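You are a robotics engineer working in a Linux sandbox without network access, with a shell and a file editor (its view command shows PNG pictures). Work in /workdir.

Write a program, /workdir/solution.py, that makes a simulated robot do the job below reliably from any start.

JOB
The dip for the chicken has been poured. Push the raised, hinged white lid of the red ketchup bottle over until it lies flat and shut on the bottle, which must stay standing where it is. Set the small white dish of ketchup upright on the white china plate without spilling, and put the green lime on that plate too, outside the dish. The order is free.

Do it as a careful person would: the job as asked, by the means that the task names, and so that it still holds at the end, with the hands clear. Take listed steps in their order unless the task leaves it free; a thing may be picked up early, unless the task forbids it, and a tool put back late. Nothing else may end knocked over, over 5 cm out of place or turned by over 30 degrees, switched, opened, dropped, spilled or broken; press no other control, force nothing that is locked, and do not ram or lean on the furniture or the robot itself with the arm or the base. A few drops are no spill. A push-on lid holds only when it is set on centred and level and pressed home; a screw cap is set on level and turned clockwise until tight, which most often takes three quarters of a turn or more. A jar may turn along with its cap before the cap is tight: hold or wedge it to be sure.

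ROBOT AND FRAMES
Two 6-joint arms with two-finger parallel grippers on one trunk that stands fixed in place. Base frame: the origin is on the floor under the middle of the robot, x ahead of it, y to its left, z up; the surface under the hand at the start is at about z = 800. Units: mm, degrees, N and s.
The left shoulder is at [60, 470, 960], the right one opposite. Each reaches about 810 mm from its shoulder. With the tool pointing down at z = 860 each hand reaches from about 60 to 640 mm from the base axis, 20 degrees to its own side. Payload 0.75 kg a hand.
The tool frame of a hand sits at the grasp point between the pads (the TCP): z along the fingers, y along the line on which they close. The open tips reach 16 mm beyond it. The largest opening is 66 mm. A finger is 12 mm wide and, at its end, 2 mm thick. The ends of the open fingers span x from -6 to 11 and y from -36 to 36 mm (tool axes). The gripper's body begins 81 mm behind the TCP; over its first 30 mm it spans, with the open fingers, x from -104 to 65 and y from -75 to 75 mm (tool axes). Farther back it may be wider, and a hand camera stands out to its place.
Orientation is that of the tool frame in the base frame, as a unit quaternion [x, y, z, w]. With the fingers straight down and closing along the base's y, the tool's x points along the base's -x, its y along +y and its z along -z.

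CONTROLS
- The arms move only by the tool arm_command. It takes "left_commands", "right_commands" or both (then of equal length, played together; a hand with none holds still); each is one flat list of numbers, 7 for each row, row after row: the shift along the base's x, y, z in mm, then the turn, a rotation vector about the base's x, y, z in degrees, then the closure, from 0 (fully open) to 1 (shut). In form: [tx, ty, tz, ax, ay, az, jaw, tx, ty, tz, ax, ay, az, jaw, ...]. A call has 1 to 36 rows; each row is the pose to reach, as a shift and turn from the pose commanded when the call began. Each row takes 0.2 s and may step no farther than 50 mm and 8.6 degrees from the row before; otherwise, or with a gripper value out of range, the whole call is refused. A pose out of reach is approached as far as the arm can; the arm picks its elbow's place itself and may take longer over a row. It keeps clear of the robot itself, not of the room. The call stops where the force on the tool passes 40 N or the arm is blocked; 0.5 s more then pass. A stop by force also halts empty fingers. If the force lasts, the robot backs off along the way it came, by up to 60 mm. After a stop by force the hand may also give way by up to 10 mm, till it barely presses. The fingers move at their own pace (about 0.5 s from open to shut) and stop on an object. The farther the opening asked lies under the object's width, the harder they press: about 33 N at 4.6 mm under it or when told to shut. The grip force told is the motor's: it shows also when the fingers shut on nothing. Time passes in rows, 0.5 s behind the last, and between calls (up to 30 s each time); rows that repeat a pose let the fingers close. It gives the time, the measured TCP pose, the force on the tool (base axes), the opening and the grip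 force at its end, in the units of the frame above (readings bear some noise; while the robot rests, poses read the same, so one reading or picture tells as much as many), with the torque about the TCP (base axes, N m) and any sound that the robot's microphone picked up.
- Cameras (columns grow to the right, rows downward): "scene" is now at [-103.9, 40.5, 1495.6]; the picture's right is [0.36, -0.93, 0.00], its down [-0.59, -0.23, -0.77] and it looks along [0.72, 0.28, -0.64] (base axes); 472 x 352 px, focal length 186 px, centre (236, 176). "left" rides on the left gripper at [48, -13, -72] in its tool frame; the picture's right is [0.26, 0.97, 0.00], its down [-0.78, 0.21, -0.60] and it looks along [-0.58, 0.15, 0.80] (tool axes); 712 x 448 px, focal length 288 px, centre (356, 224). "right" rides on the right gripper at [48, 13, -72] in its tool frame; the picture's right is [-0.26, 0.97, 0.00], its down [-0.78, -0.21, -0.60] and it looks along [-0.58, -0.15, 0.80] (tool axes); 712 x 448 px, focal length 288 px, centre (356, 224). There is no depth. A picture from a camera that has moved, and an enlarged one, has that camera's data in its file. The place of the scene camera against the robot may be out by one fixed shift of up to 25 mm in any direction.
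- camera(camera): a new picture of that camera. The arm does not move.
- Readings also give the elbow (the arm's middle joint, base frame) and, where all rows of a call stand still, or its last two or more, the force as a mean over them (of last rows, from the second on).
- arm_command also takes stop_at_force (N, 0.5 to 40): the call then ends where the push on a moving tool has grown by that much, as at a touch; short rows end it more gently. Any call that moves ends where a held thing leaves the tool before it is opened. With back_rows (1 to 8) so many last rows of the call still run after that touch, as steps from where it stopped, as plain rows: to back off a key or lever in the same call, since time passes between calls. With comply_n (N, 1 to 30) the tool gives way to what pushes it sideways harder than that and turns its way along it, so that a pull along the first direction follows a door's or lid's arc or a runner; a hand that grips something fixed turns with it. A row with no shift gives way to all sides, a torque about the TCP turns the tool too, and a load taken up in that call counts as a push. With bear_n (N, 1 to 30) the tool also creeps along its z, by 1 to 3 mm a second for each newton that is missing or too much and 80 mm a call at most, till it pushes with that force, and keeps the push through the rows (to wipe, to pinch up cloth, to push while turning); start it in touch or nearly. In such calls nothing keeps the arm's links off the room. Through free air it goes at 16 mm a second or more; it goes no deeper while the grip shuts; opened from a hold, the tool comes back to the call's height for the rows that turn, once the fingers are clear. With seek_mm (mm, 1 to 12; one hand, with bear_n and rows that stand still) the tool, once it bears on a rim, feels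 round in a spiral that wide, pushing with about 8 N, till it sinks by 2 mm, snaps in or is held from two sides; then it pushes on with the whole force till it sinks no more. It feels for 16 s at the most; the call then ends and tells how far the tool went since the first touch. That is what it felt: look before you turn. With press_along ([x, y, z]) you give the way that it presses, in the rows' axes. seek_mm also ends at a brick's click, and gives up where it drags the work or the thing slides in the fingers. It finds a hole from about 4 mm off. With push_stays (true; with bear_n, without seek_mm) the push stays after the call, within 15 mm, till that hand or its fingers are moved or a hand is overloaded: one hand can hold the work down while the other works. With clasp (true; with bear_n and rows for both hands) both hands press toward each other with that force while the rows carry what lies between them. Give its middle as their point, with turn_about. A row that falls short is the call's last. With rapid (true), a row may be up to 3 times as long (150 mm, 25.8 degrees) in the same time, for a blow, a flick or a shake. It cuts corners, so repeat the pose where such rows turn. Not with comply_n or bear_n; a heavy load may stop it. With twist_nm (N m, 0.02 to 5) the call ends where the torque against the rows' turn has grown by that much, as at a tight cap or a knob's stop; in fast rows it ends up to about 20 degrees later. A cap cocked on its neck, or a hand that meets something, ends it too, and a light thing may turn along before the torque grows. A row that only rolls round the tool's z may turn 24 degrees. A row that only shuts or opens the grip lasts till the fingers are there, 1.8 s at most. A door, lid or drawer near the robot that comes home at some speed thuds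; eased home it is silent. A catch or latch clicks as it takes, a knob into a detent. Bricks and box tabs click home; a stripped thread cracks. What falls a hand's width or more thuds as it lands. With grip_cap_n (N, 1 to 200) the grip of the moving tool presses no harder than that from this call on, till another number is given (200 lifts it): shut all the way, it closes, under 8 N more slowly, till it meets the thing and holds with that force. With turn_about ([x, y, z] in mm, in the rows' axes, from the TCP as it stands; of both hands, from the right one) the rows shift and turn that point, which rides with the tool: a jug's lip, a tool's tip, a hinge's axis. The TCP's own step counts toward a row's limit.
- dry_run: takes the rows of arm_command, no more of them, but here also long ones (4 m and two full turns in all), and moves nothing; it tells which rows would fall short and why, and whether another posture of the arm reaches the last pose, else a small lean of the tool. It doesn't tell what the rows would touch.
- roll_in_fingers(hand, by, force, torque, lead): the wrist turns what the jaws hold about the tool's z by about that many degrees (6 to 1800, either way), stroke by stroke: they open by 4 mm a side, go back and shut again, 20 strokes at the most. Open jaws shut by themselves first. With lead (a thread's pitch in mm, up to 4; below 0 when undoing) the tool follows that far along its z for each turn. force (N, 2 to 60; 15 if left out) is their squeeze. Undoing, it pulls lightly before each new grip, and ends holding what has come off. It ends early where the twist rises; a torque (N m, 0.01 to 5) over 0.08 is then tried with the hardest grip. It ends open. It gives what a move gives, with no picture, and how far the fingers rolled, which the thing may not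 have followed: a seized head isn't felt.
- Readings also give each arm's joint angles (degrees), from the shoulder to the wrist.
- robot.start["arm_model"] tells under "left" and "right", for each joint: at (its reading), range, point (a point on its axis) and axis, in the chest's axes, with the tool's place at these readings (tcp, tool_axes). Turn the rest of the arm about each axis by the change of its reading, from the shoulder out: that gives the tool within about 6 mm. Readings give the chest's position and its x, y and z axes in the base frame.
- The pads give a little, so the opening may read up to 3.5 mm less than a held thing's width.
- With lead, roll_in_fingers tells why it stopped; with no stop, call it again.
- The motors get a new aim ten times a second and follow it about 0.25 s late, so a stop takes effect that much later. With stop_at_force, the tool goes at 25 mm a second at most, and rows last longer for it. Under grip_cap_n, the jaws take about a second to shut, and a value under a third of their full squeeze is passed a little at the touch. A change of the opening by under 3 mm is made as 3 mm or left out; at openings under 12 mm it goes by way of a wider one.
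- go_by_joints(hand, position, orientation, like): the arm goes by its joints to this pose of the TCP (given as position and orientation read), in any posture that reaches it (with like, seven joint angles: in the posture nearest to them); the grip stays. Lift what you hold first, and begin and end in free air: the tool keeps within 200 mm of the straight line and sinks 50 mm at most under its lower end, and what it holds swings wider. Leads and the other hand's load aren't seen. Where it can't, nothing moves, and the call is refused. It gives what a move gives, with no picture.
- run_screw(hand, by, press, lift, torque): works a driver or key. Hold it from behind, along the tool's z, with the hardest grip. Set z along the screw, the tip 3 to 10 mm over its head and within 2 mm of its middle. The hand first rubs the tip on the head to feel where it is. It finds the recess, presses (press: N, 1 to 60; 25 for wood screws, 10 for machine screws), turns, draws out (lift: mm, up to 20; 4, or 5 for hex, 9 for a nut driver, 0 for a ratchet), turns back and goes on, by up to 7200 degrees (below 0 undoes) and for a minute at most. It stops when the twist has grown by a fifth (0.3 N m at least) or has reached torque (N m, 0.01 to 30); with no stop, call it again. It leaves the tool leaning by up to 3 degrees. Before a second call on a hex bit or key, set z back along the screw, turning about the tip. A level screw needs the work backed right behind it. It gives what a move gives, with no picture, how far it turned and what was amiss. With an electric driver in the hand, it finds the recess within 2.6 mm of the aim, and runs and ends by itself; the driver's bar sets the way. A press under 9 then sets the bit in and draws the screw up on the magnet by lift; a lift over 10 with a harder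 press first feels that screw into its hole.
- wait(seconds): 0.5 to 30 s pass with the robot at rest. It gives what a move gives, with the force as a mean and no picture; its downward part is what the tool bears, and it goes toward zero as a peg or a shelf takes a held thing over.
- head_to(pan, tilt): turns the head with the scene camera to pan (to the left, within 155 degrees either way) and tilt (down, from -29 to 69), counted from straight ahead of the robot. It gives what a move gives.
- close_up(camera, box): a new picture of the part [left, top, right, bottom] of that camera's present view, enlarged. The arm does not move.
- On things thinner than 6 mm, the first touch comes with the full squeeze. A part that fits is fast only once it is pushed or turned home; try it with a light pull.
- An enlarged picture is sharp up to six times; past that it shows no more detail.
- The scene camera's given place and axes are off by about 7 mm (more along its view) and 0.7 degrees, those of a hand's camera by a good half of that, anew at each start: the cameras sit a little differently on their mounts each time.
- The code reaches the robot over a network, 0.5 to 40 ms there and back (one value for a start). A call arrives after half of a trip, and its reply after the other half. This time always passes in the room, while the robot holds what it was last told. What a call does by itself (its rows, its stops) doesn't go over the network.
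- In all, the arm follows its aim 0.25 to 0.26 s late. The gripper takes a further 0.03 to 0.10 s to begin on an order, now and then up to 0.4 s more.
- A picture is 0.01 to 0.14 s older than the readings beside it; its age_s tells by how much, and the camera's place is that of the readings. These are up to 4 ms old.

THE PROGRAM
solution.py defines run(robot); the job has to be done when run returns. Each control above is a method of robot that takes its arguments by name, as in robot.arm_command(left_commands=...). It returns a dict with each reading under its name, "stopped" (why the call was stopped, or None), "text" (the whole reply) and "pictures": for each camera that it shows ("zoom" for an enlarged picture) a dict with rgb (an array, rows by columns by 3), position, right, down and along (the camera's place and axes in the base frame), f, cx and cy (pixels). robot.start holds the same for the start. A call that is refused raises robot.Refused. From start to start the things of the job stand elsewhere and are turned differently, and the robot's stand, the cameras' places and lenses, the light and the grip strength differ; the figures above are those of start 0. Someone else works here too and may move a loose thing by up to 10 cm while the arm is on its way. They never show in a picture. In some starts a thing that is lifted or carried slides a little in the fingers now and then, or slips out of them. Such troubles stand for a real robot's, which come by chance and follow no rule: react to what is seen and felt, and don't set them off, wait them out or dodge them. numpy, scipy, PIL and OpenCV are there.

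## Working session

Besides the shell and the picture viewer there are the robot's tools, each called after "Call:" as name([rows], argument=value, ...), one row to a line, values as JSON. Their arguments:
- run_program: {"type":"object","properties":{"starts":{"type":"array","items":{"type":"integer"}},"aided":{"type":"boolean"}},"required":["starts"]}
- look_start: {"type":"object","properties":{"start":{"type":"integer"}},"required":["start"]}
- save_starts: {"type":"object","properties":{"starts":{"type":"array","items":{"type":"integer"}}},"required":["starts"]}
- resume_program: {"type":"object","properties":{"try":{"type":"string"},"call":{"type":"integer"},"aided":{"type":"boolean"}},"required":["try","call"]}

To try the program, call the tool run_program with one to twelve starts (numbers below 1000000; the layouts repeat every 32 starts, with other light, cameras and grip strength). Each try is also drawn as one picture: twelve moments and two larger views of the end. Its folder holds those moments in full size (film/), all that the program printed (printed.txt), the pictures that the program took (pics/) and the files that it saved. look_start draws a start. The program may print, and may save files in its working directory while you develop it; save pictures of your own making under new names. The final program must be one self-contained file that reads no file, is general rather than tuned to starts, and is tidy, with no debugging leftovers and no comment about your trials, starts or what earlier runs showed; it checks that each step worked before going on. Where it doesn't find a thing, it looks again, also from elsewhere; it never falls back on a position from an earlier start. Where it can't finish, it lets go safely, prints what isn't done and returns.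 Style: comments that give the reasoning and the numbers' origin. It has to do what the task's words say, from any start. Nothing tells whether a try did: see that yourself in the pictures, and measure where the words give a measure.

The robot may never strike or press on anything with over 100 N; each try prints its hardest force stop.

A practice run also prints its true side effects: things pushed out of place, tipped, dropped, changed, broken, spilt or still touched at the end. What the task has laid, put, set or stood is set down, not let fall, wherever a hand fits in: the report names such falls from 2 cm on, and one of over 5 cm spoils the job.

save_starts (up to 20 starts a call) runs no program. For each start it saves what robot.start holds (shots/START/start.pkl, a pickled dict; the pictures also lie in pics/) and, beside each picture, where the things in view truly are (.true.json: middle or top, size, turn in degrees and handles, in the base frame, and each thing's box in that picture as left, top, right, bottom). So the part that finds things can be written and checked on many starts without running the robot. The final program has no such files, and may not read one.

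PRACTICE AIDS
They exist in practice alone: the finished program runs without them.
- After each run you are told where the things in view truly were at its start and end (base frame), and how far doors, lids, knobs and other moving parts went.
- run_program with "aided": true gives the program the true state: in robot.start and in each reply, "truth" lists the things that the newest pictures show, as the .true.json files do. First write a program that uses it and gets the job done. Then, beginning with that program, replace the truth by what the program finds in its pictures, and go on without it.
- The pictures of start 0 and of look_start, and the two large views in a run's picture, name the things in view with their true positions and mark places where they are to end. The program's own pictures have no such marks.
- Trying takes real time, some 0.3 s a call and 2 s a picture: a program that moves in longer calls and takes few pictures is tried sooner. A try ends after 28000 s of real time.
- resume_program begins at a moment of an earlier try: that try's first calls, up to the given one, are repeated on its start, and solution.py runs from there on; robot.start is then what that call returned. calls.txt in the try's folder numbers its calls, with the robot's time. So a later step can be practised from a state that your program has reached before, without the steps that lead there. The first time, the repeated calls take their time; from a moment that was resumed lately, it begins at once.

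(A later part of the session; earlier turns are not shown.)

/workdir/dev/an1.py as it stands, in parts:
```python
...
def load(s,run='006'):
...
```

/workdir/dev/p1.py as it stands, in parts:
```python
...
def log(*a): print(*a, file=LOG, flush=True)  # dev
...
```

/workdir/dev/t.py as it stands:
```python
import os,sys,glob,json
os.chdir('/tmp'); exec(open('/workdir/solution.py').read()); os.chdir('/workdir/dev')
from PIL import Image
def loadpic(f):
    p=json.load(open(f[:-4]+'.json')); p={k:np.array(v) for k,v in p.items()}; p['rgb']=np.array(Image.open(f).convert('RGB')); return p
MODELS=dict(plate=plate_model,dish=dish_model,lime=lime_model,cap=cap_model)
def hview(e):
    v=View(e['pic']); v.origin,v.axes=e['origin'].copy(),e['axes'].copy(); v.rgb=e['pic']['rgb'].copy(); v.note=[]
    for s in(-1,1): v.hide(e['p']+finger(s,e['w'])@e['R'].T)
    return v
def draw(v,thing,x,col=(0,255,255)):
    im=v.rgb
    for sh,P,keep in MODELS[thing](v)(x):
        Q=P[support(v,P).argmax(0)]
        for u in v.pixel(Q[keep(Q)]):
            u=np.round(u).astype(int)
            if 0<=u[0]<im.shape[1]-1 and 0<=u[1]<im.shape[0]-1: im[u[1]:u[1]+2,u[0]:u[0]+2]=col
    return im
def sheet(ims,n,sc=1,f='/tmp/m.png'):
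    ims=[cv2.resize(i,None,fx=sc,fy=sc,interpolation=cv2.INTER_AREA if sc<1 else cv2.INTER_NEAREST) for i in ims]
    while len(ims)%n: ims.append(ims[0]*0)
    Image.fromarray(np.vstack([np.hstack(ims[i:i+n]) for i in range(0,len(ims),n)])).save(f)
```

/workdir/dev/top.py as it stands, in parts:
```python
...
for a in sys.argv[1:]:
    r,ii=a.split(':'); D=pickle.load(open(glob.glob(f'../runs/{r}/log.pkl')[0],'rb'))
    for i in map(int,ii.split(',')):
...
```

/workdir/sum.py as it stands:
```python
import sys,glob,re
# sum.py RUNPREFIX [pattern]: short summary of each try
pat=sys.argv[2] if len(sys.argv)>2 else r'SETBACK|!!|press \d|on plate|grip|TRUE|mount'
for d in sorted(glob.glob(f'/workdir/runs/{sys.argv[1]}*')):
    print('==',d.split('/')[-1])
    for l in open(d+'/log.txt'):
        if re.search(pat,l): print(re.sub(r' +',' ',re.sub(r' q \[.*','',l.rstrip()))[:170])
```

Call:
run_program(starts=[39,41,43,46,47,48,49,50], aided=true)

```text
start 39: the program ran to its end; ended at 132 s after 84 calls; force stops 0; side effects: none; picture: runs/019_start39/film.png
truly, at the start (base frame, mm): tomato ketchup bottle flip lid middle [481.0, 27.0, 1014.0], turned to 110.0 degrees (shut 0.0, open 150.0); dip dish middle [354.0, 429.0, 815.0], turned 64.0 degrees; serving plate middle [480.0, 207.0, 812.0], turned -90.0 degrees; lime middle [458.0, 386.0, 823.0], turned -119.0 degrees; tomato ketchup bottle middle [450.0, 27.0, 898.0], turned -90.0 degrees; skimmer middle [674.0, -355.0, 1054.0], turned 136.0 degrees; left burner knob middle [625.0, -450.0, 858.0], turned to -0.0 degrees (shut 0.0, open 170.0); fried drumstick middle [665.0, -612.0, 936.0], turned -90.0 degrees
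truly, at the end (base frame, mm): tomato ketchup bottle flip lid middle [450.0, 27.0, 1000.0], turned to -0.0 degrees (shut 0.0, open 150.0); dip dish middle [503.0, 204.0, 821.0], turned 52.0 degrees; serving plate middle [480.0, 207.0, 812.0], turned -90.0 degrees; lime middle [438.0, 217.0, 832.0], turned 168.0 degrees; garlic bulb middle [590.0, 522.0, 826.0], turned -90.0 degrees; skimmer middle [674.0, -355.0, 1054.0], turned 136.0 degrees; left burner knob middle [625.0, -450.0, 858.0], turned to -0.0 degrees (shut 0.0, open 170.0); fried drumstick middle [665.0, -612.0, 936.0], turned -90.0 degrees
truly, parts that move: tomato ketchup bottle flip lid turns from 0 (shut) to 150 (open) degrees: 110 at the start, -0 to 110 on the way, -0 at the end; left burner knob turns from 0 (shut) to 170 (open) degrees: -0 at the start, -0 to -0 on the way, -0 at the end; top left unit drawer slides from 0 (shut) to 595 (open) mm: 0 at the start, 0 to 0 on the way, 0 at the end; second left unit drawer slides from 0 (shut) to 595 (open) mm: 0 at the start, 0 to 0 on the way, 0 at the end

start 41: the program ran to its end; ended at 346 s after 239 calls; force stops 0; side effects: none; picture: runs/019_start41/film.png
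truly, at the start (base frame, mm): tomato ketchup bottle flip lid middle [381.0, -15.0, 1014.0], turned to 110.0 degrees (shut 0.0, open 150.0); dip dish middle [331.0, 357.0, 815.0], turned 68.0 degrees; serving plate middle [284.0, 164.0, 812.0], turned -104.0 degrees; lime middle [233.0, 375.0, 823.0], turned -173.0 degrees; fried drumstick middle [565.0, -512.0, 936.0], turned -90.0 degrees; fried thigh middle [594.0, -445.0, 943.0], turned -90.0 degrees; skimmer middle [574.0, -255.0, 1054.0], turned 136.0 degrees; mesh colander middle [609.0, -502.0, 945.0], turned -90.0 degrees; middle burner knob middle [517.0, -580.0, 858.0], turned to -0.0 degrees (shut 0.0, open 170.0); left burner knob middle [525.0, -350.0, 858.0], turned to -0.0 degrees (shut 0.0, open 170.0); fried thigh middle [615.0, -561.0, 938.0], turned -90.0 degrees; long fried chicken piece middle [665.0, -336.0, 1072.0], turned -90.0 degrees; fried drumstick middle [631.0, -503.0, 938.0], turned -90.0 degrees; garlic bulb middle [490.0, 480.0, 826.0], turned -90.0 degrees; small fried chicken piece middle [642.0, -427.0, 944.0], turned -89.0 degrees; small fried chicken piece middle [665.0, -473.0, 935.0], turned -90.0 degrees
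truly, at the end (base frame, mm): tomato ketchup bottle flip lid middle [350.0, -15.0, 1000.0], turned to -0.0 degrees (shut 0.0, open 150.0); dip dish middle [317.0, 187.0, 829.0], turned 85.0 degrees; serving plate middle [280.0, 160.0, 812.0], turned -107.0 degrees; lime middle [249.0, 159.0, 830.0], turned -169.0 degrees; garlic bulb middle [490.0, 480.0, 826.0], turned -90.0 degrees; fried drumstick middle [565.0, -512.0, 936.0], turned -90.0 degrees; fried thigh middle [594.0, -445.0, 943.0], turned -90.0 degrees; skimmer middle [574.0, -255.0, 1054.0], turned 136.0 degrees; mesh colander middle [609.0, -502.0, 945.0], turned -90.0 degrees; middle burner knob middle [517.0, -580.0, 858.0], turned to -0.0 degrees (shut 0.0, open 170.0); onion middle [540.0, 555.0, 839.0], turned -90.0 degrees; left burner knob middle [525.0, -350.0, 858.0], turned to -0.0 degrees (shut 0.0, open 170.0); long fried chicken piece middle [665.0, -336.0, 1072.0], turned -90.0 degrees; fried thigh middle [615.0, -561.0, 938.0], turned -90.0 degrees; fried drumstick middle [631.0, -503.0, 938.0], turned -90.0 degrees; small fried chicken piece middle [642.0, -427.0, 944.0], turned -89.0 degrees
truly, parts that move: tomato ketchup bottle flip lid turns from 0 (shut) to 150 (open) degrees: 110 at the start, -0 to 110 on the way, -0 at the end; middle burner knob turns from 0 (shut) to 170 (open) degrees: -0 at the start, -0 to -0 on the way, -0 at the end; left burner knob turns from 0 (shut) to 170 (open) degrees: -0 at the start, -0 to -0 on the way, -0 at the end
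serve: the arm was stopped: stopped in row 13 (left hand): the held thing left the tool; the commanded pose is now the measured one
serve: the dish has slipped out of the fingers
serve: the dish is not where it was
serve: the dish is not where it was
serve: the arm was stopped: stopped in row 3 (left hand): the held thing left the tool; the commanded pose is now the measured one
serve: the dish has slipped out of the fingers
serve: the plate is not where it was
serve: the plate is not where it was
serve: the plate is not where it was
serve: the plate is not where it was
serve: the plate is not where it was
serve: the plate is not where it was
serve: the dish is not where it was
serve: the plate is not where it was
serve: the arm was stopped: stopped in row 7 (left hand): the held thing left the tool; the commanded pose is now the measured one
serve: the dish has slipped out of the fingers
serve: the dish is not where it was
serve: the dish is not where it was
serve: the plate is not where it was
serve: the plate is not where it was
serve: the plate is not where it was
serve: could not get a good look at the plate
serve: the plate is not where it was
serve: the plate is not where it was
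Not done: the dish is not on the plate
Not done: the lime is not on the plate

start 43: the program ran to its end; ended at 145 s after 90 calls; force stops 0; side effects: none; picture: runs/019_start43/film.png
truly, at the start (base frame, mm): tomato ketchup bottle flip lid middle [431.0, -51.0, 1014.0], turned to 110.0 degrees (shut 0.0, open 150.0); dip dish middle [417.0, 372.0, 815.0], turned 51.0 degrees; serving plate middle [436.0, 101.0, 812.0], turned -89.0 degrees; lime middle [287.0, 166.0, 823.0], turned -58.0 degrees; tomato ketchup bottle middle [400.0, -51.0, 898.0], turned -90.0 degrees; skimmer middle [624.0, -355.0, 1054.0], turned 136.0 degrees; left burner knob middle [575.0, -450.0, 858.0], turned to -0.0 degrees (shut 0.0, open 170.0); fried drumstick middle [615.0, -612.0, 936.0], turned -90.0 degrees; fried thigh middle [644.0, -545.0, 943.0], turned -90.0 degrees; long fried chicken piece middle [715.0, -436.0, 1072.0], turned -90.0 degrees; mesh colander middle [659.0, -602.0, 945.0], turned -90.0 degrees; small fried chicken piece middle [692.0, -527.0, 944.0], turned -89.0 degrees
truly, at the end (base frame, mm): tomato ketchup bottle flip lid middle [400.0, -51.0, 1000.0], turned to -0.0 degrees (shut 0.0, open 150.0); dip dish middle [466.0, 96.0, 822.0], turned 32.0 degrees; serving plate middle [436.0, 101.0, 812.0], turned -89.0 degrees; lime middle [397.0, 104.0, 831.0], turned -14.0 degrees; garlic bulb middle [540.0, 444.0, 826.0], turned -90.0 degrees; skimmer middle [624.0, -355.0, 1054.0], turned 136.0 degrees; left burner knob middle [575.0, -450.0, 858.0], turned to -0.0 degrees (shut 0.0, open 170.0); fried drumstick middle [615.0, -612.0, 936.0], turned -90.0 degrees; onion middle [590.0, 519.0, 839.0], turned -90.0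 degrees; fried thigh middle [644.0, -545.0, 943.0], turned -90.0 degrees; long fried chicken piece middle [715.0, -436.0, 1072.0], turned -90.0 degrees; mesh colander middle [659.0, -602.0, 945.0], turned -90.0 degrees; small fried chicken piece middle [692.0, -527.0, 944.0], turned -89.0 degrees
truly, parts that move: tomato ketchup bottle flip lid turns from 0 (shut) to 150 (open) degrees: 110 at the start, -0 to 110 on the way, -0 at the end; left burner knob turns from 0 (shut) to 170 (open) degrees: -0 at the start, -0 to -0 on the way, -0 at the end; top left unit drawer slides from 0 (shut) to 595 (open) mm: 0 at the start, 0 to 0 on the way, 0 at the end; second left unit drawer slides from 0 (shut) to 595 (open) mm: 0 at the start, 0 to 0 on the way, 0 at the end

start 46: the program ran to its end; ended at 134 s after 86 calls; force stops 0; side effects: none; picture: runs/019_start46/film.png
truly, at the start (base frame, mm): tomato ketchup bottle flip lid middle [431.0, 51.0, 1014.0], turned to 110.0 degrees (shut 0.0, open 150.0); dip dish middle [396.0, 424.0, 815.0], turned -179.0 degrees; serving plate middle [411.0, 226.0, 812.0], turned 83.0 degrees; lime middle [274.0, 467.0, 823.0], turned -158.0 degrees; fried drumstick middle [615.0, -512.0, 936.0], turned -90.0 degrees; fried thigh middle [644.0, -445.0, 943.0], turned -90.0 degrees; skimmer middle [624.0, -255.0, 1054.0], turned 136.0 degrees; middle burner knob middle [567.0, -580.0, 858.0], turned to -0.0 degrees (shut 0.0, open 170.0); garlic bulb middle [540.0, 546.0, 826.0], turned -90.0 degrees; mesh colander middle [659.0, -502.0, 945.0], turned -90.0 degrees; tomato ketchup bottle middle [400.0, 51.0, 898.0], turned -90.0 degrees; left burner knob middle [575.0, -350.0, 858.0],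 turned to -0.0 degrees (shut 0.0, open 170.0); fried thigh middle [665.0, -561.0, 938.0], turned -90.0 degrees; fried drumstick middle [681.0, -503.0, 938.0], turned -90.0 degrees; long fried chicken piece middle [715.0, -336.0, 1072.0], turned -90.0 degrees; small fried chicken piece middle [692.0, -427.0, 944.0], turned -89.0 degrees
truly, at the end (base frame, mm): tomato ketchup bottle flip lid middle [400.0, 51.0, 1000.0], turned to -0.0 degrees (shut 0.0, open 150.0); dip dish middle [439.0, 224.0, 821.0], turned -179.0 degrees; serving plate middle [411.0, 226.0, 812.0], turned 83.0 degrees; lime middle [371.0, 229.0, 833.0], turned -177.0 degrees; fried drumstick middle [615.0, -512.0, 936.0], turned -90.0 degrees; garlic bulb middle [540.0, 546.0, 826.0], turned -90.0 degrees; fried thigh middle [644.0, -445.0, 943.0], turned -90.0 degrees; skimmer middle [624.0, -255.0, 1054.0], turned 136.0 degrees; middle burner knob middle [567.0, -580.0, 858.0], turned to -0.0 degrees (shut 0.0, open 170.0); mesh colander middle [659.0, -502.0, 945.0], turned -90.0 degrees; tomato ketchup bottle middle [400.0, 51.0, 898.0], turned -90.0 degrees; left burner knob middle [575.0, -350.0, 858.0], turned to -0.0 degrees (shut 0.0, open 170.0); fried thigh middle [665.0, -561.0, 938.0], turned -90.0 degrees; fried drumstick middle [681.0, -503.0, 938.0], turned -90.0 degrees; long fried chicken piece middle [715.0, -336.0, 1072.0], turned -90.0 degrees; small fried chicken piece middle [692.0, -427.0, 944.0], turned -89.0 degrees
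truly, parts that move: tomato ketchup bottle flip lid turns from 0 (shut) to 150 (open) degrees: 110 at the start, -0 to 110 on the way, -0 at the end; middle burner knob turns from 0 (shut) to 170 (open) degrees: -0 at the start, -0 to -0 on the way, -0 at the end; left burner knob turns from 0 (shut) to 170 (open) degrees: -0 at the start, -0 to -0 on the way, -0 at the end; top left unit drawer slides from 0 (shut) to 595 (open) mm: 0 at the start, 0 to 0 on the way, 0 at the end; second left unit drawer slides from 0 (shut) to 595 (open) mm: 0 at the start, 0 to 0 on the way, 0 at the end

start 47: the program ran to its end; ended at 135 s after 86 calls; force stops 0; side effects: none; picture: runs/019_start47/film.png
truly, at the start (base frame, mm): tomato ketchup bottle flip lid middle [439.0, -10.0, 1014.0], turned to 110.0 degrees (shut 0.0, open 150.0); dip dish middle [452.0, 454.0, 815.0], turned -73.0 degrees; serving plate middle [438.0, 170.0, 812.0], turned -90.0 degrees; lime middle [342.0, 379.0, 823.0], turned 27.0 degrees; tomato ketchup bottle middle [408.0, -10.0, 898.0], turned -90.0 degrees; skimmer middle [674.0, -355.0, 1054.0], turned 136.0 degrees; left burner knob middle [625.0, -450.0, 858.0], turned to -0.0 degrees (shut 0.0, open 170.0); fried drumstick middle [665.0, -612.0, 936.0], turned -90.0 degrees
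truly, at the end (base frame, mm): tomato ketchup bottle flip lid middle [408.0, -10.0, 1000.0], turned to -0.0 degrees (shut 0.0, open 150.0); dip dish middle [467.0, 162.0, 822.0], turned -160.0 degrees; serving plate middle [438.0, 170.0, 812.0], turned -90.0 degrees; lime middle [399.0, 182.0, 834.0], turned -7.0 degrees; garlic bulb middle [548.0, 485.0, 826.0], turned -90.0 degrees; skimmer middle [674.0, -355.0, 1054.0], turned 136.0 degrees; onion middle [598.0, 560.0, 839.0], turned -90.0 degrees; left burner knob middle [625.0, -450.0, 858.0], turned to -0.0 degrees (shut 0.0, open 170.0)
truly, parts that move: tomato ketchup bottle flip lid turns from 0 (shut) to 150 (open) degrees: 110 at the start, -0 to 110 on the way, -0 at the end; left burner knob turns from 0 (shut) to 170 (open) degrees: -0 at the start, -0 to -0 on the way, -0 at the end; top left unit drawer slides from 0 (shut) to 595 (open) mm: 0 at the start, 0 to 0 on the way, 0 at the end; red pressure pin slides from 0 (shut) to 7 (open) mm: -0 at the start, -0 to -0 on the way, -0 at the end; second left unit drawer slides from 0 (shut) to 595 (open) mm: 0 at the start, 0 to 0 on the way, 0 at the end

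start 48: the program ran to its end; ended at 152 s after 93 calls; force stops 0; side effects: none; picture: runs/019_start48/film.png
truly, at the start (base frame, mm): tomato ketchup bottle flip lid middle [381.0, -96.0, 1014.0], turned to 110.0 degrees (shut 0.0, open 150.0); dip dish middle [261.0, 276.0, 815.0], turned 64.0 degrees; serving plate middle [392.0, 98.0, 812.0], turned -87.0 degrees; lime middle [233.0, 100.0, 823.0], turned 84.0 degrees; skimmer middle [574.0, -355.0, 1054.0], turned 136.0 degrees; tomato ketchup bottle middle [350.0, -96.0, 898.0], turned -90.0 degrees; fried thigh middle [594.0, -545.0, 943.0], turned -90.0 degrees; fried drumstick middle [565.0, -612.0, 936.0], turned -90.0 degrees; left burner knob middle [525.0, -450.0, 858.0], turned to -0.0 degrees (shut 0.0, open 170.0); long fried chicken piece middle [665.0, -436.0, 1072.0], turned -90.0 degrees; mesh colander middle [609.0, -602.0, 945.0], turned -90.0 degrees; small fried chicken piece middle [642.0, -527.0, 944.0], turned -89.0 degrees; fried drumstick middle [631.0, -603.0, 938.0], turned -90.0 degrees; middle burner knob middle [517.0, -680.0, 858.0], turned to -0.0 degrees (shut 0.0, open 170.0); pressure cooker middle [664.0, -297.0, 993.0], turned -83.0 degrees; fried thigh middle [615.0, -661.0, 938.0], turned -90.0 degrees
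truly, at the end (base frame, mm): tomato ketchup bottle flip lid middle [350.0, -96.0, 1000.0], turned to -0.0 degrees (shut 0.0, open 150.0); dip dish middle [418.0, 89.0, 821.0], turned 50.0 degrees; serving plate middle [392.0, 98.0, 812.0], turned -87.0 degrees; lime middle [353.0, 110.0, 834.0], turned 170.0 degrees; skimmer middle [574.0, -355.0, 1054.0], turned 136.0 degrees; garlic bulb middle [490.0, 399.0, 826.0], turned -90.0 degrees; onion middle [540.0, 474.0, 839.0], turned -90.0 degrees; fried thigh middle [594.0, -545.0, 943.0], turned -90.0 degrees; fried drumstick middle [565.0, -612.0, 936.0], turned -90.0 degrees; long fried chicken piece middle [665.0, -436.0, 1072.0], turned -90.0 degrees; left burner knob middle [525.0, -450.0, 858.0], turned to -0.0 degrees (shut 0.0, open 170.0); mesh colander middle [609.0, -602.0, 945.0], turned -90.0 degrees; small fried chicken piece middle [642.0, -527.0, 944.0], turned -89.0 degrees; fried drumstick middle [631.0, -603.0, 938.0], turned -90.0 degrees; middle burner knob middle [517.0, -680.0, 858.0], turned to -0.0 degrees (shut 0.0, open 170.0); pressure cooker middle [664.0, -297.0, 993.0], turned -83.0 degrees
truly, parts that move: tomato ketchup bottle flip lid turns from 0 (shut) to 150 (open) degrees: 110 at the start, -0 to 110 on the way, -0 at the end; left burner knob turns from 0 (shut) to 170 (open) degrees: -0 at the start, -0 to -0 on the way, -0 at the end; middle burner knob turns from 0 (shut) to 170 (open) degrees: -0 at the start, -0 to -0 on the way, -0 at the end; second left unit drawer slides from 0 (shut) to 595 (open) mm: 0 at the start, 0 to 0 on the way, 0 at the end

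start 49: the program ran to its end; ended at 144 s after 87 calls; force stops 0; side effects: none; picture: runs/019_start49/film.png
truly, at the start (base frame, mm): tomato ketchup bottle flip lid middle [481.0, -98.0, 1014.0], turned to 110.0 degrees (shut 0.0, open 150.0); dip dish middle [507.0, 290.0, 815.0], turned -168.0 degrees; serving plate middle [480.0, 82.0, 812.0], turned -90.0 degrees; lime middle [333.0, 229.0, 823.0], turned -90.0 degrees; tomato ketchup bottle middle [450.0, -98.0, 898.0], turned -90.0 degrees
truly, at the end (base frame, mm): tomato ketchup bottle flip lid middle [450.0, -98.0, 1000.0], turned to -0.0 degrees (shut 0.0, open 150.0); dip dish middle [510.0, 74.0, 822.0], turned -159.0 degrees; serving plate middle [480.0, 82.0, 812.0], turned -90.0 degrees; lime middle [441.0, 91.0, 834.0], turned -15.0 degrees; garlic bulb middle [590.0, 397.0, 826.0], turned -90.0 degrees; onion middle [640.0, 472.0, 839.0], turned -90.0 degrees; skimmer middle [674.0, -355.0, 1054.0], turned 136.0 degrees
truly, parts that move: tomato ketchup bottle flip lid turns from 0 (shut) to 150 (open) degrees: 110 at the start, -0 to 110 on the way, -0 at the end; top left unit drawer slides from 0 (shut) to 595 (open) mm: 0 at the start, 0 to 0 on the way, 0 at the end; left burner knob turns from 0 (shut) to 170 (open) degrees: -0 at the start, -0 to -0 on the way, -0 at the end; second left unit drawer slides from 0 (shut) to 595 (open) mm: 0 at the start, 0 to 0 on the way, 0 at the end; third left unit drawer slides from 0 (shut) to 595 (open) mm: 0 at the start, 0 to 0 on the way, 0 at the end

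start 50: the program ran to its end; ended at 144 s after 90 calls; force stops 0; side effects: none; picture: runs/019_start50/film.png
truly, at the start (base frame, mm): tomato ketchup bottle flip lid middle [480.0, -50.0, 1014.0], turned to 110.0 degrees (shut 0.0, open 150.0); dip dish middle [535.0, 345.0, 815.0], turned -118.0 degrees; serving plate middle [480.0, 130.0, 812.0], turned -90.0 degrees; lime middle [342.0, 292.0, 823.0], turned -89.0 degrees; fried drumstick middle [665.0, -562.0, 936.0], turned -90.0 degrees; middle burner knob middle [617.0, -630.0, 858.0], turned to -0.0 degrees (shut 0.0, open 170.0); right burner knob middle [611.0, -793.0, 858.0], turned to -0.0 degrees (shut 0.0, open 170.0); fried thigh middle [715.0, -611.0, 938.0], turned -90.0 degrees; mesh colander middle [709.0, -552.0, 945.0], turned -90.0 degrees; fried thigh middle [694.0, -495.0, 943.0], turned -90.0 degrees; tomato ketchup bottle middle [450.0, -50.0, 898.0], turned -90.0 degrees; fried drumstick middle [731.0, -553.0, 938.0], turned -90.0 degrees; small fried chicken piece middle [742.0, -477.0, 944.0], turned -89.0 degrees; left burner knob middle [625.0, -400.0, 858.0], turned to -0.0 degrees (shut 0.0, open 170.0)
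truly, at the end (base frame, mm): tomato ketchup bottle flip lid middle [450.0, -50.0, 1000.0], turned to -0.0 degrees (shut 0.0, open 150.0); dip dish middle [510.0, 124.0, 822.0], turned -136.0 degrees; serving plate middle [480.0, 130.0, 812.0], turned -90.0 degrees; lime middle [440.0, 137.0, 833.0], turned -7.0 degrees; fried drumstick middle [665.0, -562.0, 936.0], turned -90.0 degrees; middle burner knob middle [617.0, -630.0, 858.0], turned to -0.0 degrees (shut 0.0, open 170.0); right burner knob middle [611.0, -793.0, 858.0], turned to -0.0 degrees (shut 0.0, open 170.0); fried thigh middle [715.0, -611.0, 938.0], turned -90.0 degrees; mesh colander middle [709.0, -552.0, 945.0], turned -90.0 degrees; fried thigh middle [694.0, -495.0, 943.0], turned -90.0 degrees; garlic bulb middle [590.0, 445.0, 826.0], turned -90.0 degrees; fried drumstick middle [731.0, -553.0, 938.0], turned -90.0 degrees; small fried chicken piece middle [742.0, -477.0, 944.0], turned -89.0 degrees; left burner knob middle [625.0, -400.0, 858.0], turned to -0.0 degrees (shut 0.0, open 170.0)
truly, parts that move: tomato ketchup bottle flip lid turns from 0 (shut) to 150 (open) degrees: 110 at the start, -0 to 110 on the way, -0 at the end; middle burner knob turns from 0 (shut) to 170 (open) degrees: -0 at the start, -0 to -0 on the way, -0 at the end; right burner knob turns from 0 (shut) to 170 (open) degrees: -0 at the start, -0 to -0 on the way, -0 at the end; left burner knob turns from 0 (shut) to 170 (open) degrees: -0 at the start, -0 to -0 on the way, -0 at the end; top left unit drawer slides from 0 (shut) to 595 (open) mm: 0 at the start, 0 to 0 on the way, 0 at the end; second left unit drawer slides from 0 (shut) to 595 (open) mm: 0 at the start, 0 to 0 on the way, 0 at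 the end
```

```bash
cd /workdir; python sum.py 019 'TRUE.*bottle.* t[1-9]|TRUE ip lid.*ang [1-9]|SETBACK|!!.*(stop|thud|reach)|press.*click|FAILED' | cut -c1-100
```

```text
== 019_start39
 TRUE ip lid [475, 27, 1017] ang 93.4
 TRUE ip lid [460, 27, 1015] ang 50.4
 TRUE ip lid [454, 27, 1010] ang 28.3
 TRUE ip lid [450, 27, 1004] ang 9.0
 TRUE bottle [450, 27, 898] y-90 t0 | p dish [500, 203, 824] y52 t7
== 019_start41
 TRUE ip lid [374, -15, 1017] ang 89.5
 TRUE ip lid [357, -15, 1013] ang 41.2
 TRUE ip lid [352, -15, 1008] ang 21.7
 TRUE ip lid [350, -15, 1002] ang 5.0
 TRUE ip lid [350, -15, 1002] ang 5.2
press 2 [ 341.1 -16.9 1020.6] [ 0.4 -2.6 12.9] heard: click
 !! ['stopped in row 13 (left hand): the held thing left the tool; the commanded pose is now the mea
SETBACK serve the arm was stopped: stopped in row 13 (left hand): the held thing left the tool; the 
SETBACK serve the dish has slipped out of the fingers
 TRUE bottle [350, -15, 898] y-90 t0 | lime [233, 375, 823] y-173 t0 | p dish [330, 285, 819] y55 t1
see dish #20 [327.7 285.3 801.7 -6. 3.4] 44 95 searched FAILED
SETBACK serve the dish is not where it was
see dish #22 [326.9 284.4 800.6 -6.9 4.5] 46 93 searched FAILED
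SETBACK serve the dish is not where it was
see dish #26 [332.5 285.8 798.6 0.6 2.8] 28 87 searched FAILED
 !! ['stopped in row 3 (left hand): the held thing left the tool; the commanded pose is now the meas
SETBACK serve the arm was stopped: stopped in row 3 (left hand): the held thing left the tool; the c
SETBACK serve the dish has slipped out of the fingers
see plate #30 [293.8 179. 801.9 0. 0. ] 18 47 searched FAILED
SETBACK serve the plate is not where it was
 TRUE bottle [350, -15, 898] y-90 t0 | lime [219, 136, 861] y-152 t7
SETBACK serve the plate is not where it was
see plate #34 [299.4 186. 794. 0. -0.1] 11 24 searched FAILED
SETBACK serve the plate is not where it was
SETBACK serve the plate is not where it was
see plate #38 [298.9 185.4 796.9 0. -0.1] 12 25 searched FAILED
SETBACK serve the plate is not where it was
SETBACK serve the plate is not where it was
SETBACK serve the dish is not where it was
 TRUE plate [278, 157, 813] y-110 t0 | bottle [350, -15, 898] y-90 t0 | p dish [343, 211, 841] y80 t
SETBACK serve the plate is not where it was
 !! ['stopped in row 7 (left hand): the held thing left the tool; the commanded pose is now the meas
SETBACK serve the arm was stopped: stopped in row 7 (left hand): the held thing left the tool; the c
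SETBACK serve the dish has slipped out of the fingers
SETBACK serve the dish is not where it was
SETBACK serve the dish is not where it was
see plate #61 [291.8 177. 797. 0.1 -0.1] 21 46 searched FAILED
SETBACK serve the plate is not where it was
 TRUE bottle [350, -15, 898] y-90 t0 | lime [242, 156, 894] y-156 t2
SETBACK serve the plate is not where it was
SETBACK serve the plate is not where it was
see plate #69 [285.1 169.4 796.2 0.1 0.1] 17 35 searched FAILED
SETBACK serve could not get a good look at the plate
SETBACK serve the plate is not where it was
SETBACK serve the plate is not where it was
== 019_start43
 TRUE ip lid [424, -51, 1017] ang 91.6
 TRUE ip lid [410, -51, 1014] ang 49.2
 TRUE ip lid [404, -51, 1009] ang 27.6
 TRUE ip lid [400, -51, 1003] ang 8.5
 TRUE ip lid [400, -51, 1003] ang 8.3
 TRUE ip lid [400, -51, 1002] ang 4.4
 TRUE ip lid [400, -51, 1002] ang 4.0
 TRUE plate [436, 101, 812] y-89 t0 | bottle [399, -50, 898] y-90 t1 | ip lid [398, -49, 1002] ang 3
press 10 [ 384.7 -49.7 1020.8] [ 2.9 -7.5 16.4] heard: click
 TRUE bottle [400, -51, 898] y-90 t0 | lime [395, 107, 834] y-11 t5 | p dish [465, 96, 822] y32 t1
== 019_start46
 TRUE ip lid [424, 51, 1017] ang 91.0
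 TRUE ip lid [409, 51, 1014] ang 48.2
 TRUE ip lid [404, 51, 1009] ang 27.1
 TRUE ip lid [401, 51, 1004] ang 9.5
 TRUE ip lid [401, 51, 1004] ang 9.4
 TRUE bottle [401, 50, 898] y-90 t1 | ip lid [403, 49, 1002] ang 3.9
 TRUE bottle [401, 51, 898] y-90 t1 | ip lid [402, 50, 1002] ang 3.6
press 6 [ 390.1 52.1 1021.5] [ 1.6 -2.3 21.6] heard: click
== 019_start47
 TRUE ip lid [433, -10, 1017] ang 92.2
 TRUE ip lid [417, -10, 1014] ang 48.9
 TRUE ip lid [412, -10, 1009] ang 26.7
 TRUE ip lid [408, -10, 1003] ang 8.4
 TRUE ip lid [408, -10, 1003] ang 7.6
 TRUE bottle [409, -11, 898] y-90 t1 | ip lid [410, -11, 1002] ang 3.6
 TRUE ip lid [409, -10, 1002] ang 3.3
press 6 [ 398.3 -6.3 1024.5] [-0.3 -1. 17.1] heard: click
== 019_start48
 TRUE ip lid [374, -96, 1017] ang 91.4
 TRUE ip lid [359, -96, 1014] ang 48.6
 TRUE ip lid [354, -96, 1010] ang 28.9
 TRUE ip lid [351, -96, 1004] ang 10.8
 TRUE ip lid [351, -96, 1004] ang 10.7
 TRUE ip lid [350, -96, 1002] ang 4.7
 TRUE plate [392, 98, 812] y-87 t0 | bottle [349, -95, 898] y-90 t1 | ip lid [348, -95, 1002] ang 4.
 TRUE bottle [348, -95, 898] y-90 t1 | ip lid [347, -94, 1002] ang 4.1 | lime [233, 100, 823] y84 t0
 TRUE bottle [348, -95, 898] y-90 t2 | ip lid [345, -93, 1002] ang 3.9 | p dish [261, 276, 815] y64 
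 TRUE bottle [348, -94, 898] y-90 t2 | ip lid [345, -92, 1002] ang 3.4
press 16 [ 328.6 -97.9 1027. ] [-2.6 1. 21.2] heard: click
 TRUE bottle [347, -94, 899] y-90 t2 | ip lid [343, -92, 1001] ang -0.0
 TRUE bottle [350, -96, 898] y-90 t0 | lime [351, 110, 855] y169 t3
== 019_start49
 TRUE ip lid [473, -98, 1017] ang 88.9
 TRUE ip lid [459, -98, 1014] ang 47.3
 TRUE ip lid [454, -98, 1009] ang 26.9
 TRUE ip lid [451, -98, 1004] ang 9.4
 TRUE ip lid [450, -98, 1003] ang 8.6
 TRUE ip lid [450, -98, 1002] ang 4.2
 TRUE ip lid [450, -98, 1002] ang 3.8
 TRUE ip lid [450, -98, 1002] ang 3.6
press 8 [ 427.7 -104.3 1026.4] [-3.4 5.8 16.2] heard: click
 TRUE bottle [450, -98, 898] y-90 t0 | ip lid [450, -98, 1000] ang -0.0 | lime [441, 92, 834] y-15 t
== 019_start50
 TRUE ip lid [475, -50, 1017] ang 93.1
 TRUE ip lid [459, -50, 1014] ang 48.4
 TRUE ip lid [454, -50, 1010] ang 28.8
 TRUE ip lid [450, -50, 1002] ang 5.3
 TRUE bottle [449, -49, 898] y-90 t1 | ip lid [447, -48, 1002] ang 4.6
 TRUE plate [480, 130, 812] y-90 t0 | bottle [448, -50, 898] y-90 t1 | ip lid [446, -49, 1002] ang 4
 TRUE bottle [448, -49, 898] y-90 t1 | ip lid [445, -49, 1002] ang 4.3 | lime [342, 292, 823] y-89 t
 TRUE ip lid [446, -48, 1002] ang 4.2 | p dish [535, 345, 815] y-118 t0
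 TRUE bottle [447, -49, 898] y-90 t2 | ip lid [444, -48, 1002] ang 3.7
press 16 [ 429.2 -53.2 1024.2] [-3.4 3.2 20.5] heard: click
 TRUE bottle [446, -49, 898] y-90 t2 | ip lid [442, -47, 1001] ang -0.0
 TRUE bottle [450, -50, 898] y-90 t0 | lime [438, 137, 848] y-8 t1
```

```bash
cd /workdir; L=runs/019_start41/log.txt; n=$(grep -n "choose the dish" $L | head -1 | cut -d: -f1); sed -n "$n,+95p" $L | sed 's/ q \[.*//; s/  */ /g' | cut -c1-150
```

```text
choose the dish 15 0.08
 t=77.7 to [320.5 382.7 910. ] err [ 0.4 1.4 -1.8] [-0.1 0. 0.4] F [ 2.6 -1. 8. ] w 65.5
 TRUE plate [284, 164, 812] y-104 t0
see dish #14 [327.7 354.3 800.4 -2.5 2.2] 144 144 
level [-2. -0.4 -0. ]
 t=79.3 to [319.6 404.8 864.2] err [-1.6 -0.8 -0.4] [ 0.2 0.1 -0. ] F [ 3. -0.9 7.4] w 23.8
see dish #15 [330. 357.1 800. -0.4 0.3] 92 102 
level [-1.6 -0.7 -0. ]
 t=80.8 to [319.6 397.8 841.1] err [-0.6 -0.7 -0.2] [-0.1 -0.2 -0.3] F [3.2 1.3 6.5] w 23.8
see dish #16 [330.3 356.8 799.7 -0.6 0.1] 84 103 
level [-1. -0.8 -0.1]
 t=81.8 to [320. 396. 834.9] err [ 0.7 -0.4 0.8] [ 0.1 -0.4 0.1] F [ 2.9 -1.2 7. ] w 23.8
grip 0.0 -> 2.0 33.1
 TRUE p dish [332, 356, 815] y69 t0
 t=84.8 to [320.4 395.8 849.2] err [-1.6 0.8 -2.8] [0.4 0.7 0.2] F [ 0.3 -0.9 -13. ] w 2.0
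 TRUE p dish [330, 357, 826] y69 t2
see dish #17 [329.9 356.5 807.9 0.1 0.1] 70 81 
dish in hand [ -0.2 -31.3 47.3] up [ 0.1 -0.1 57.3]
carry height 36.0
choose carry the dish 9 0.2
 t=86.5 to [318.8 396.7 875.4] err [-1.1 0.1 -1.7] [0.1 0.1 0.1] F [ -1.4 0.7 -12.9] w 2.0
 !! ['stopped in row 13 (left hand): the held thing left the tool; the commanded pose is now the measured one'] stopped in row 13 (left hand): the hel
SETBACK serve the arm was stopped: stopped in row 13 (left hand): the held thing left the tool; the commanded pose is now the measured one
SETBACK serve the dish has slipped out of the fingers
choose the dish 28 0.11
 t=92.1 to [312. 271.7 905. ] err [-0.9 0.3 2.2] [-0. -0. -0.2] F [-1.5 -0.1 -9.9] w 0.0
 t=96.2 to [297.6 220.7 909.3] err [-0.3 0.1 -0.3] [-0.1 0.1 -0.1] F [-7. 12. -1.8] w 65.9
 TRUE bottle [350, -15, 898] y-90 t0 | lime [233, 375, 823] y-173 t0 | p dish [330, 285, 819] y55 t12
see dish #18 [335.6 282.4 811.7 -10.2 4.5] 53 91 searched 
choose the dish 11 0.1
 t=100.8 to [340.8 301.8 921.7] err [ 0.9 -0.3 2. ] [ 0.1 -0.4 -0.2] F [13.5 -7. -3.6] w 65.9
see dish #19 [333. 286.5 801.8 -9.5 2.2] 96 144 searched 
 t=103.2 to [347.5 342.2 857.6] err [-1.9 0.1 -1.1] [0.2 0.3 0.2] F [ 2.6 -1.1 7.1] w 23.8
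see dish #20 [327.7 285.3 801.7 -6. 3.4] 44 95 searched FAILED
SETBACK serve the dish is not where it was
choose the dish 11 0.1
 t=105.0 to [345.6 342.3 905. ] err [ 0.8 1.3 -0.7] [ 0.2 -0.1 0.4] F [ -1.1 -0.8 -10.5] w 23.8
 t=106.9 to [338.2 305.8 911.8] err [-0.6 -0.5 1.4] [-0.2 0.1 0.3] F [ 0.9 1.8 -7.4] w 65.5
see dish #21 [332.2 285.7 801.9 -9.7 2.6] 97 144 searched 
 t=109.1 to [347.2 341.6 857.4] err [ 0.4 1.2 -1.1] [-0.3 -0.1 0.1] F [ 2.1 -1.6 7. ] w 23.8
see dish #22 [326.9 284.4 800.6 -6.9 4.5] 46 93 searched FAILED
SETBACK serve the dish is not where it was
choose the dish 11 0.1
 t=110.9 to [347.6 342.8 905. ] err [-0.3 -0.1 -0.4] [ 0. 0.1 -0. ] F [ -1.6 -0.8 -10.3] w 23.8
 t=112.8 to [337.4 305. 911.9] err [-0.3 0.4 0.7] [-0.1 -0.1 0. ] F [ 1.8 1.2 -7.7] w 65.5
see dish #23 [334. 287.4 798.4 -5.2 -0.8] 84 144 searched 
level [ 4.3 -0. -0.1]
 t=115.0 to [344.7 343.6 861.9] err [ 0. -0.5 -1.3] [0. 0.1 0. ] F [ 3.2 -1.3 4.9] w 24.6
see dish #24 [328.5 290.8 795. -1. 2. ] 52 92 searched 
level [ 5.3 -2. -0. ]
 t=116.9 to [341.6 332.2 834.9] err [-0.5 -0.9 0.4] [ 0.2 -0.1 -0.1] F [1.8 0.6 6.4] w 24.6
see dish #25 [329.3 287.8 795.8 -1. 2.1] 54 99 searched 
level [ 6.3 -4.1 0.1]
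 t=118.3 to [341.1 327.4 830.1] err [ 1.2 -0.4 0.5] [-0.1 -0.1 0.2] F [-13.4 1.8 2.6] w 24.6
grip 0.0 -> 3.1 32.8
 TRUE plate [283, 165, 815] y-106 t2 | p dish [333, 284, 819] y60 t11
 t=121.5 to [343.4 326.7 845.2] err [-0.9 1.2 -2.3] [0.3 0.3 0.2] F [ -2.2 -0.5 -12.5] w 2.7
 TRUE plate [282, 165, 812] y-106 t0 | p dish [332, 285, 829] y61 t9
see dish #26 [332.5 285.8 798.6 0.6 2.8] 28 87 searched FAILED
dish in hand [ 2.5 -29.9 45.4] up [ 0. 0. 57.3]
carry height 36.0
choose carry the dish 10 0.25
 t=123.6 to [342.5 327.9 873.7] err [-1.3 0.2 -0.5] [-0. -0.1 -0.2] F [ -1.7 -1.6 -11.3] w 2.7
 !! ['stopped in row 3 (left hand): the held thing left the tool; the commanded pose is now the measured one'] stopped in row 3 (left hand): the held 
SETBACK serve the arm was stopped: stopped in row 3 (left hand): the held thing left the tool; the commanded pose is now the measured one
SETBACK serve the dish has slipped out of the fingers
choose the lime 0 0.13
 t=127.2 to [337.1 300.8 905. ] err [-0.4 0. 0.7] [-0.1 -0.1 0.2] F [-1.4 -1.2 -9.9] w 0.0
 t=129.7 to [223.7 384.4 919. ] err [-1. 1.1 1.5] [0.1 0.2 0.2] F [11.9 -4.9 0. ] w 65.9
 TRUE p dish [338, 310, 815] y65 t0
see lime #27 [241.1 392. 801.2 182.5] 72 72 
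choose the lime 15 0.04
 t=131.0 to [241.1 392. 920.2] err [ 0.8 -0.4 0.4] [-0.1 -0.2 0. ] F [-11.1 1.8 -2.4] w 65.9
 t=132.3 to [241.1 392. 878.2] err [-0.4 0.6 0.5] [-0.1 0.1 0.1] F [1.8 0.3 8.8] w 65.9
see lime #28 [237.1 386.2 798.3 362. ] 72 72 
 t=134.8 to [237.1 386.2 827.3] err [-0.5 0.2 -0.2] [-0.1 0.3 0.2] F [0.9 0.6 8.5] w 65.9
grip 0.0 -> 44.5 14.5
 TRUE lime [229, 384, 824] y-174 t13
 t=138.6 to [236.3 386.1 840.3] err [ 0.7 -1. -0.5] [-0. -0. 0.2] F [ -0.6 -1.9 -13.4] w 44.5
 TRUE ip lid [350, -15, 1000] ang -0.0 | lime [230, 382, 838] y-174 t13
see lime #29 [ 231.7 384.9 814. -179.1] 56 56 
lime in hand [ 5.1 0.1 25.9] up [ 0. 0. 57.3]
carry height 64.0
choose carry the lime 0 0.44
 t=140.9 to [237. 385.1 890.8] err [-0.2 0.1 0.3] [-0. -0. 0.1] F [ 0.8 -0.5 -11.9] w 44.5
 t=145.4 to [250.2 146.5 890.8] err [ 1. 0.3 -0.1] [ 0.1 -0.2 -0.2] F [-9.1 13. -2.3] w 44.1
 TRUE lime [242, 141, 891] y-159 t8
see lime #30 [ 246.7 145.4 865. -164.2] 53 57 
lime in hand [ 4.6 0.3 25.7] up [ 0. 0. 57.3]
see plate #30 [293.8 179. 801.9 0. 0. ] 18 47 searched FAILED
survey plate [266. 161. 800.] 0.75
SETBACK serve the plate is not where it was
 TRUE lime [243, 141, 891] y-159 t8
see lime #31 [ 247.1 145.3 865.5 -163.9] 53 56 
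lime in hand [ 4.3 0.1 25.3] up [ 0. 0. 57.3]
carry height 36.0
```

View /workdir/runs/019_start41/film.png

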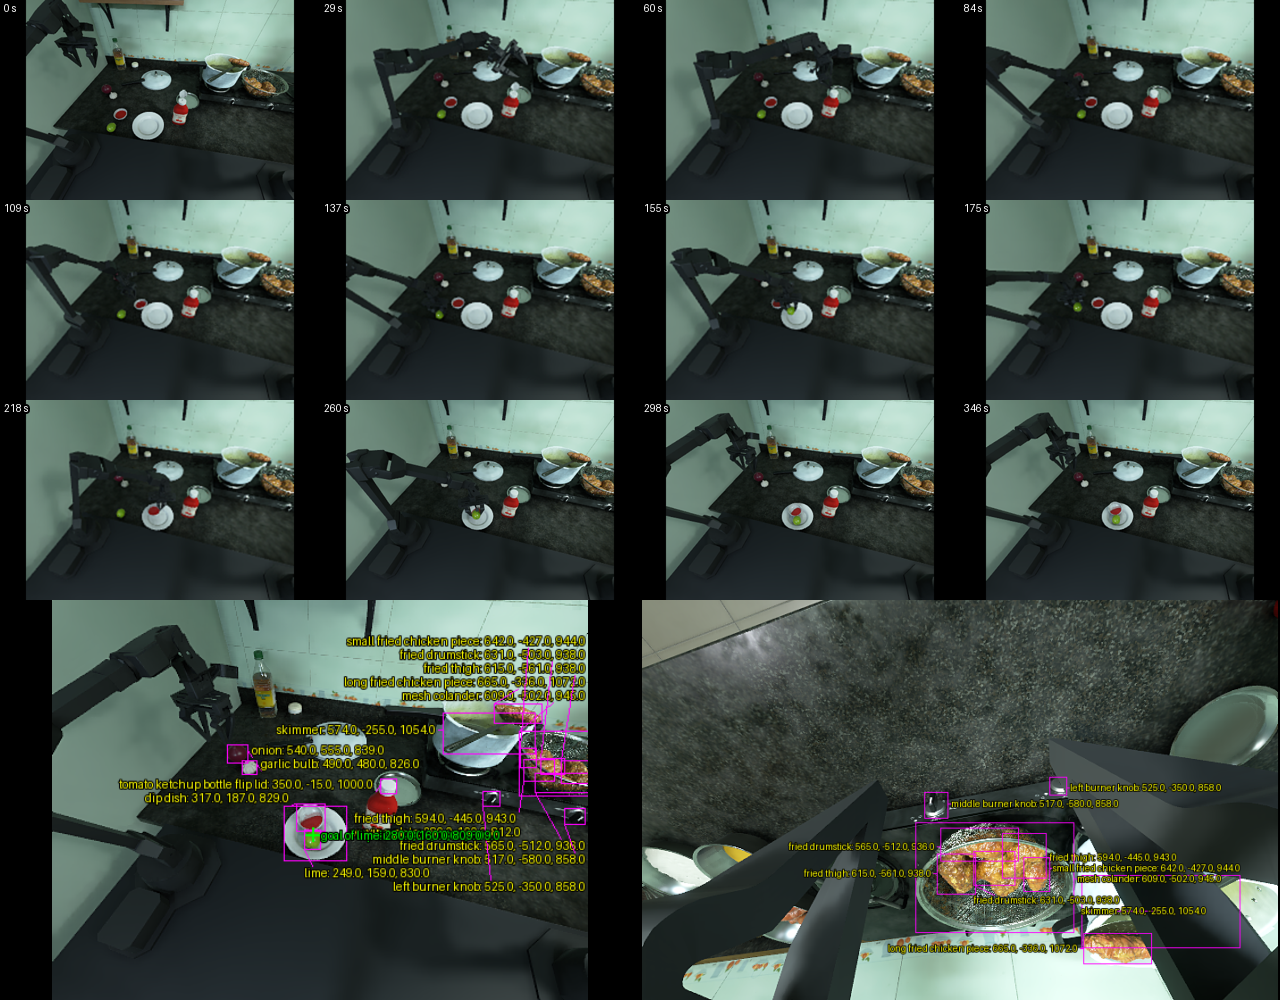

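```bash
cd /workdir; L=runs/019_start41/log.txt; n=$(grep -n "choose the dish" $L | sed -n 6p | cut -d: -f1); sed -n "$n,+75p" $L | grep -v "^  t=" | sed 's/ q \[.*//; s/  */ /g' | cut -c1-150; cd dev; cat > pics.py <<'E'
from t import *
ims=[]
for a in sys.argv[3:]:
    r,ii=a.split(':'); D=pickle.load(open(glob.glob(f'../runs/{r}/log.pkl')[0],'rb'))
    for i in map(int,ii.split(',')):
        e=D['pics'][i]; v=hview(e)
        for th,x in e['fits']: draw(v,th,x)
        cv2.putText(v.rgb,f'#{i}',(5,25),0,.9,(255,255,0),2); ims.append(v.rgb)
sheet(ims,int(sys.argv[1]),float(sys.argv[2]))
E
python pics.py 3 .72 019_start41:17,18,19,20,25,26,41,44,45,47,49,51
```

```text
choose the dish 30 0.04
see dish #43 [353.7 323.5 813.3 8.8 -5.6] 126 142 searched 
choose the dish 17 0.25
see dish #44 [346.1 330.5 794.8 7.9 -3.7] 144 144 
see dish #45 [341.2 320.7 794.8 8.4 -3.4] 68 72 
SETBACK serve the dish is not where it was
choose the dish 34 0.16
see dish #46 [351.5 326.7 804.1 8.4 -4.4] 144 144 
see dish #47 [350.5 319. 809.2 8.4 -4.5] 109 121 
see dish #48 [349.2 316.7 808.5 8.4 -4.4] 104 117 
grip 0.0 -> 2.0 33.0
 TRUE p dish [339, 312, 815] y65 t0
 TRUE p dish [340, 312, 825] y65 t1
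see dish #49 [348.7 315.3 820.4 7.2 -2.8] 53 77 searched 
dish in hand [-0.2 28.8 41.3] up [-2.8 -7.2 56.8]
carry height 36.0
choose carry the dish 11 0.48
 TRUE plate [278, 157, 813] y-110 t0 | bottle [350, -15, 898] y-90 t0 | p dish [343, 211, 841] y80 t3
see dish #50 [351.5 209.1 840.7 3.4 -0. ] 53 78 searched 
dish in hand [ 0.2 27.5 38.3] up [-0. -3.4 57.2]
see plate #50 [290.1 178.6 800.7 0. 0. ] 9 9 
SETBACK serve the plate is not where it was
see dish #51 [351.2 207.5 841.7 3.2 0.6] 52 77 searched 
dish in hand [ 0.5 26.3 36.9] up [ 0.6 -3.2 57.2]
carry height 36.0
choose carry the dish 11 1.43
 TRUE plate [278, 157, 812] y-110 t0 | p dish [306, 189, 834] y94 t5
see dish #52 [317.7 182.3 835.7 0.4 -1.7] 41 76 searched 
dish in hand [-1.7 21.5 35.5] up [-1.7 -0.4 57.3]
see plate #52 [288.4 175.6 804.6 0. 0. ] 9 13 searched 
 TRUE plate [279, 159, 812] y-109 t0 | p dish [300, 189, 829] y94 t2
see dish #53 [312.1 187.6 828.5 -0.4 -2.9] 42 77 searched 
dish in hand [-3.3 26.4 37.7] up [-2.9 0.4 57.2]
see plate #53 [288.4 176.9 805.4 -0. -0. ] 8 13 searched 
 !! ['stopped in row 7 (left hand): the held thing left the tool; the commanded pose is now the measured one'] stopped in row 7 (left hand): the held 
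SETBACK serve the arm was stopped: stopped in row 7 (left hand): the held thing left the tool; the commanded pose is now the measured one
SETBACK serve the dish has slipped out of the fingers
choose the dish 28 0.03
 TRUE plate [280, 160, 812] y-108 t0 | p dish [296, 182, 821] y95 t0
see dish #54 [310. 197.6 809.2 9.2 -4. ] 85 144 searched 
 TRUE ip lid [350, -15, 1000] ang -0.0
see dish #55 [308. 187.2 813.6 8.6 -5.5] 72 115 searched 
SETBACK serve the dish is not where it was
choose the dish 28 0.03
 TRUE lime [238, 383, 823] y-161 t0
see dish #56 [311.1 198.1 809.2 8.7 -4.6] 94 144 searched 
see dish #57 [307.7 187.2 813.8 8.4 -5.3] 68 115 searched 
SETBACK serve the dish is not where it was
choose the lime 15 0.1
see lime #58 [245.6 399.9 802.2 11.8] 71 72 
choose the lime 0 0.06
```

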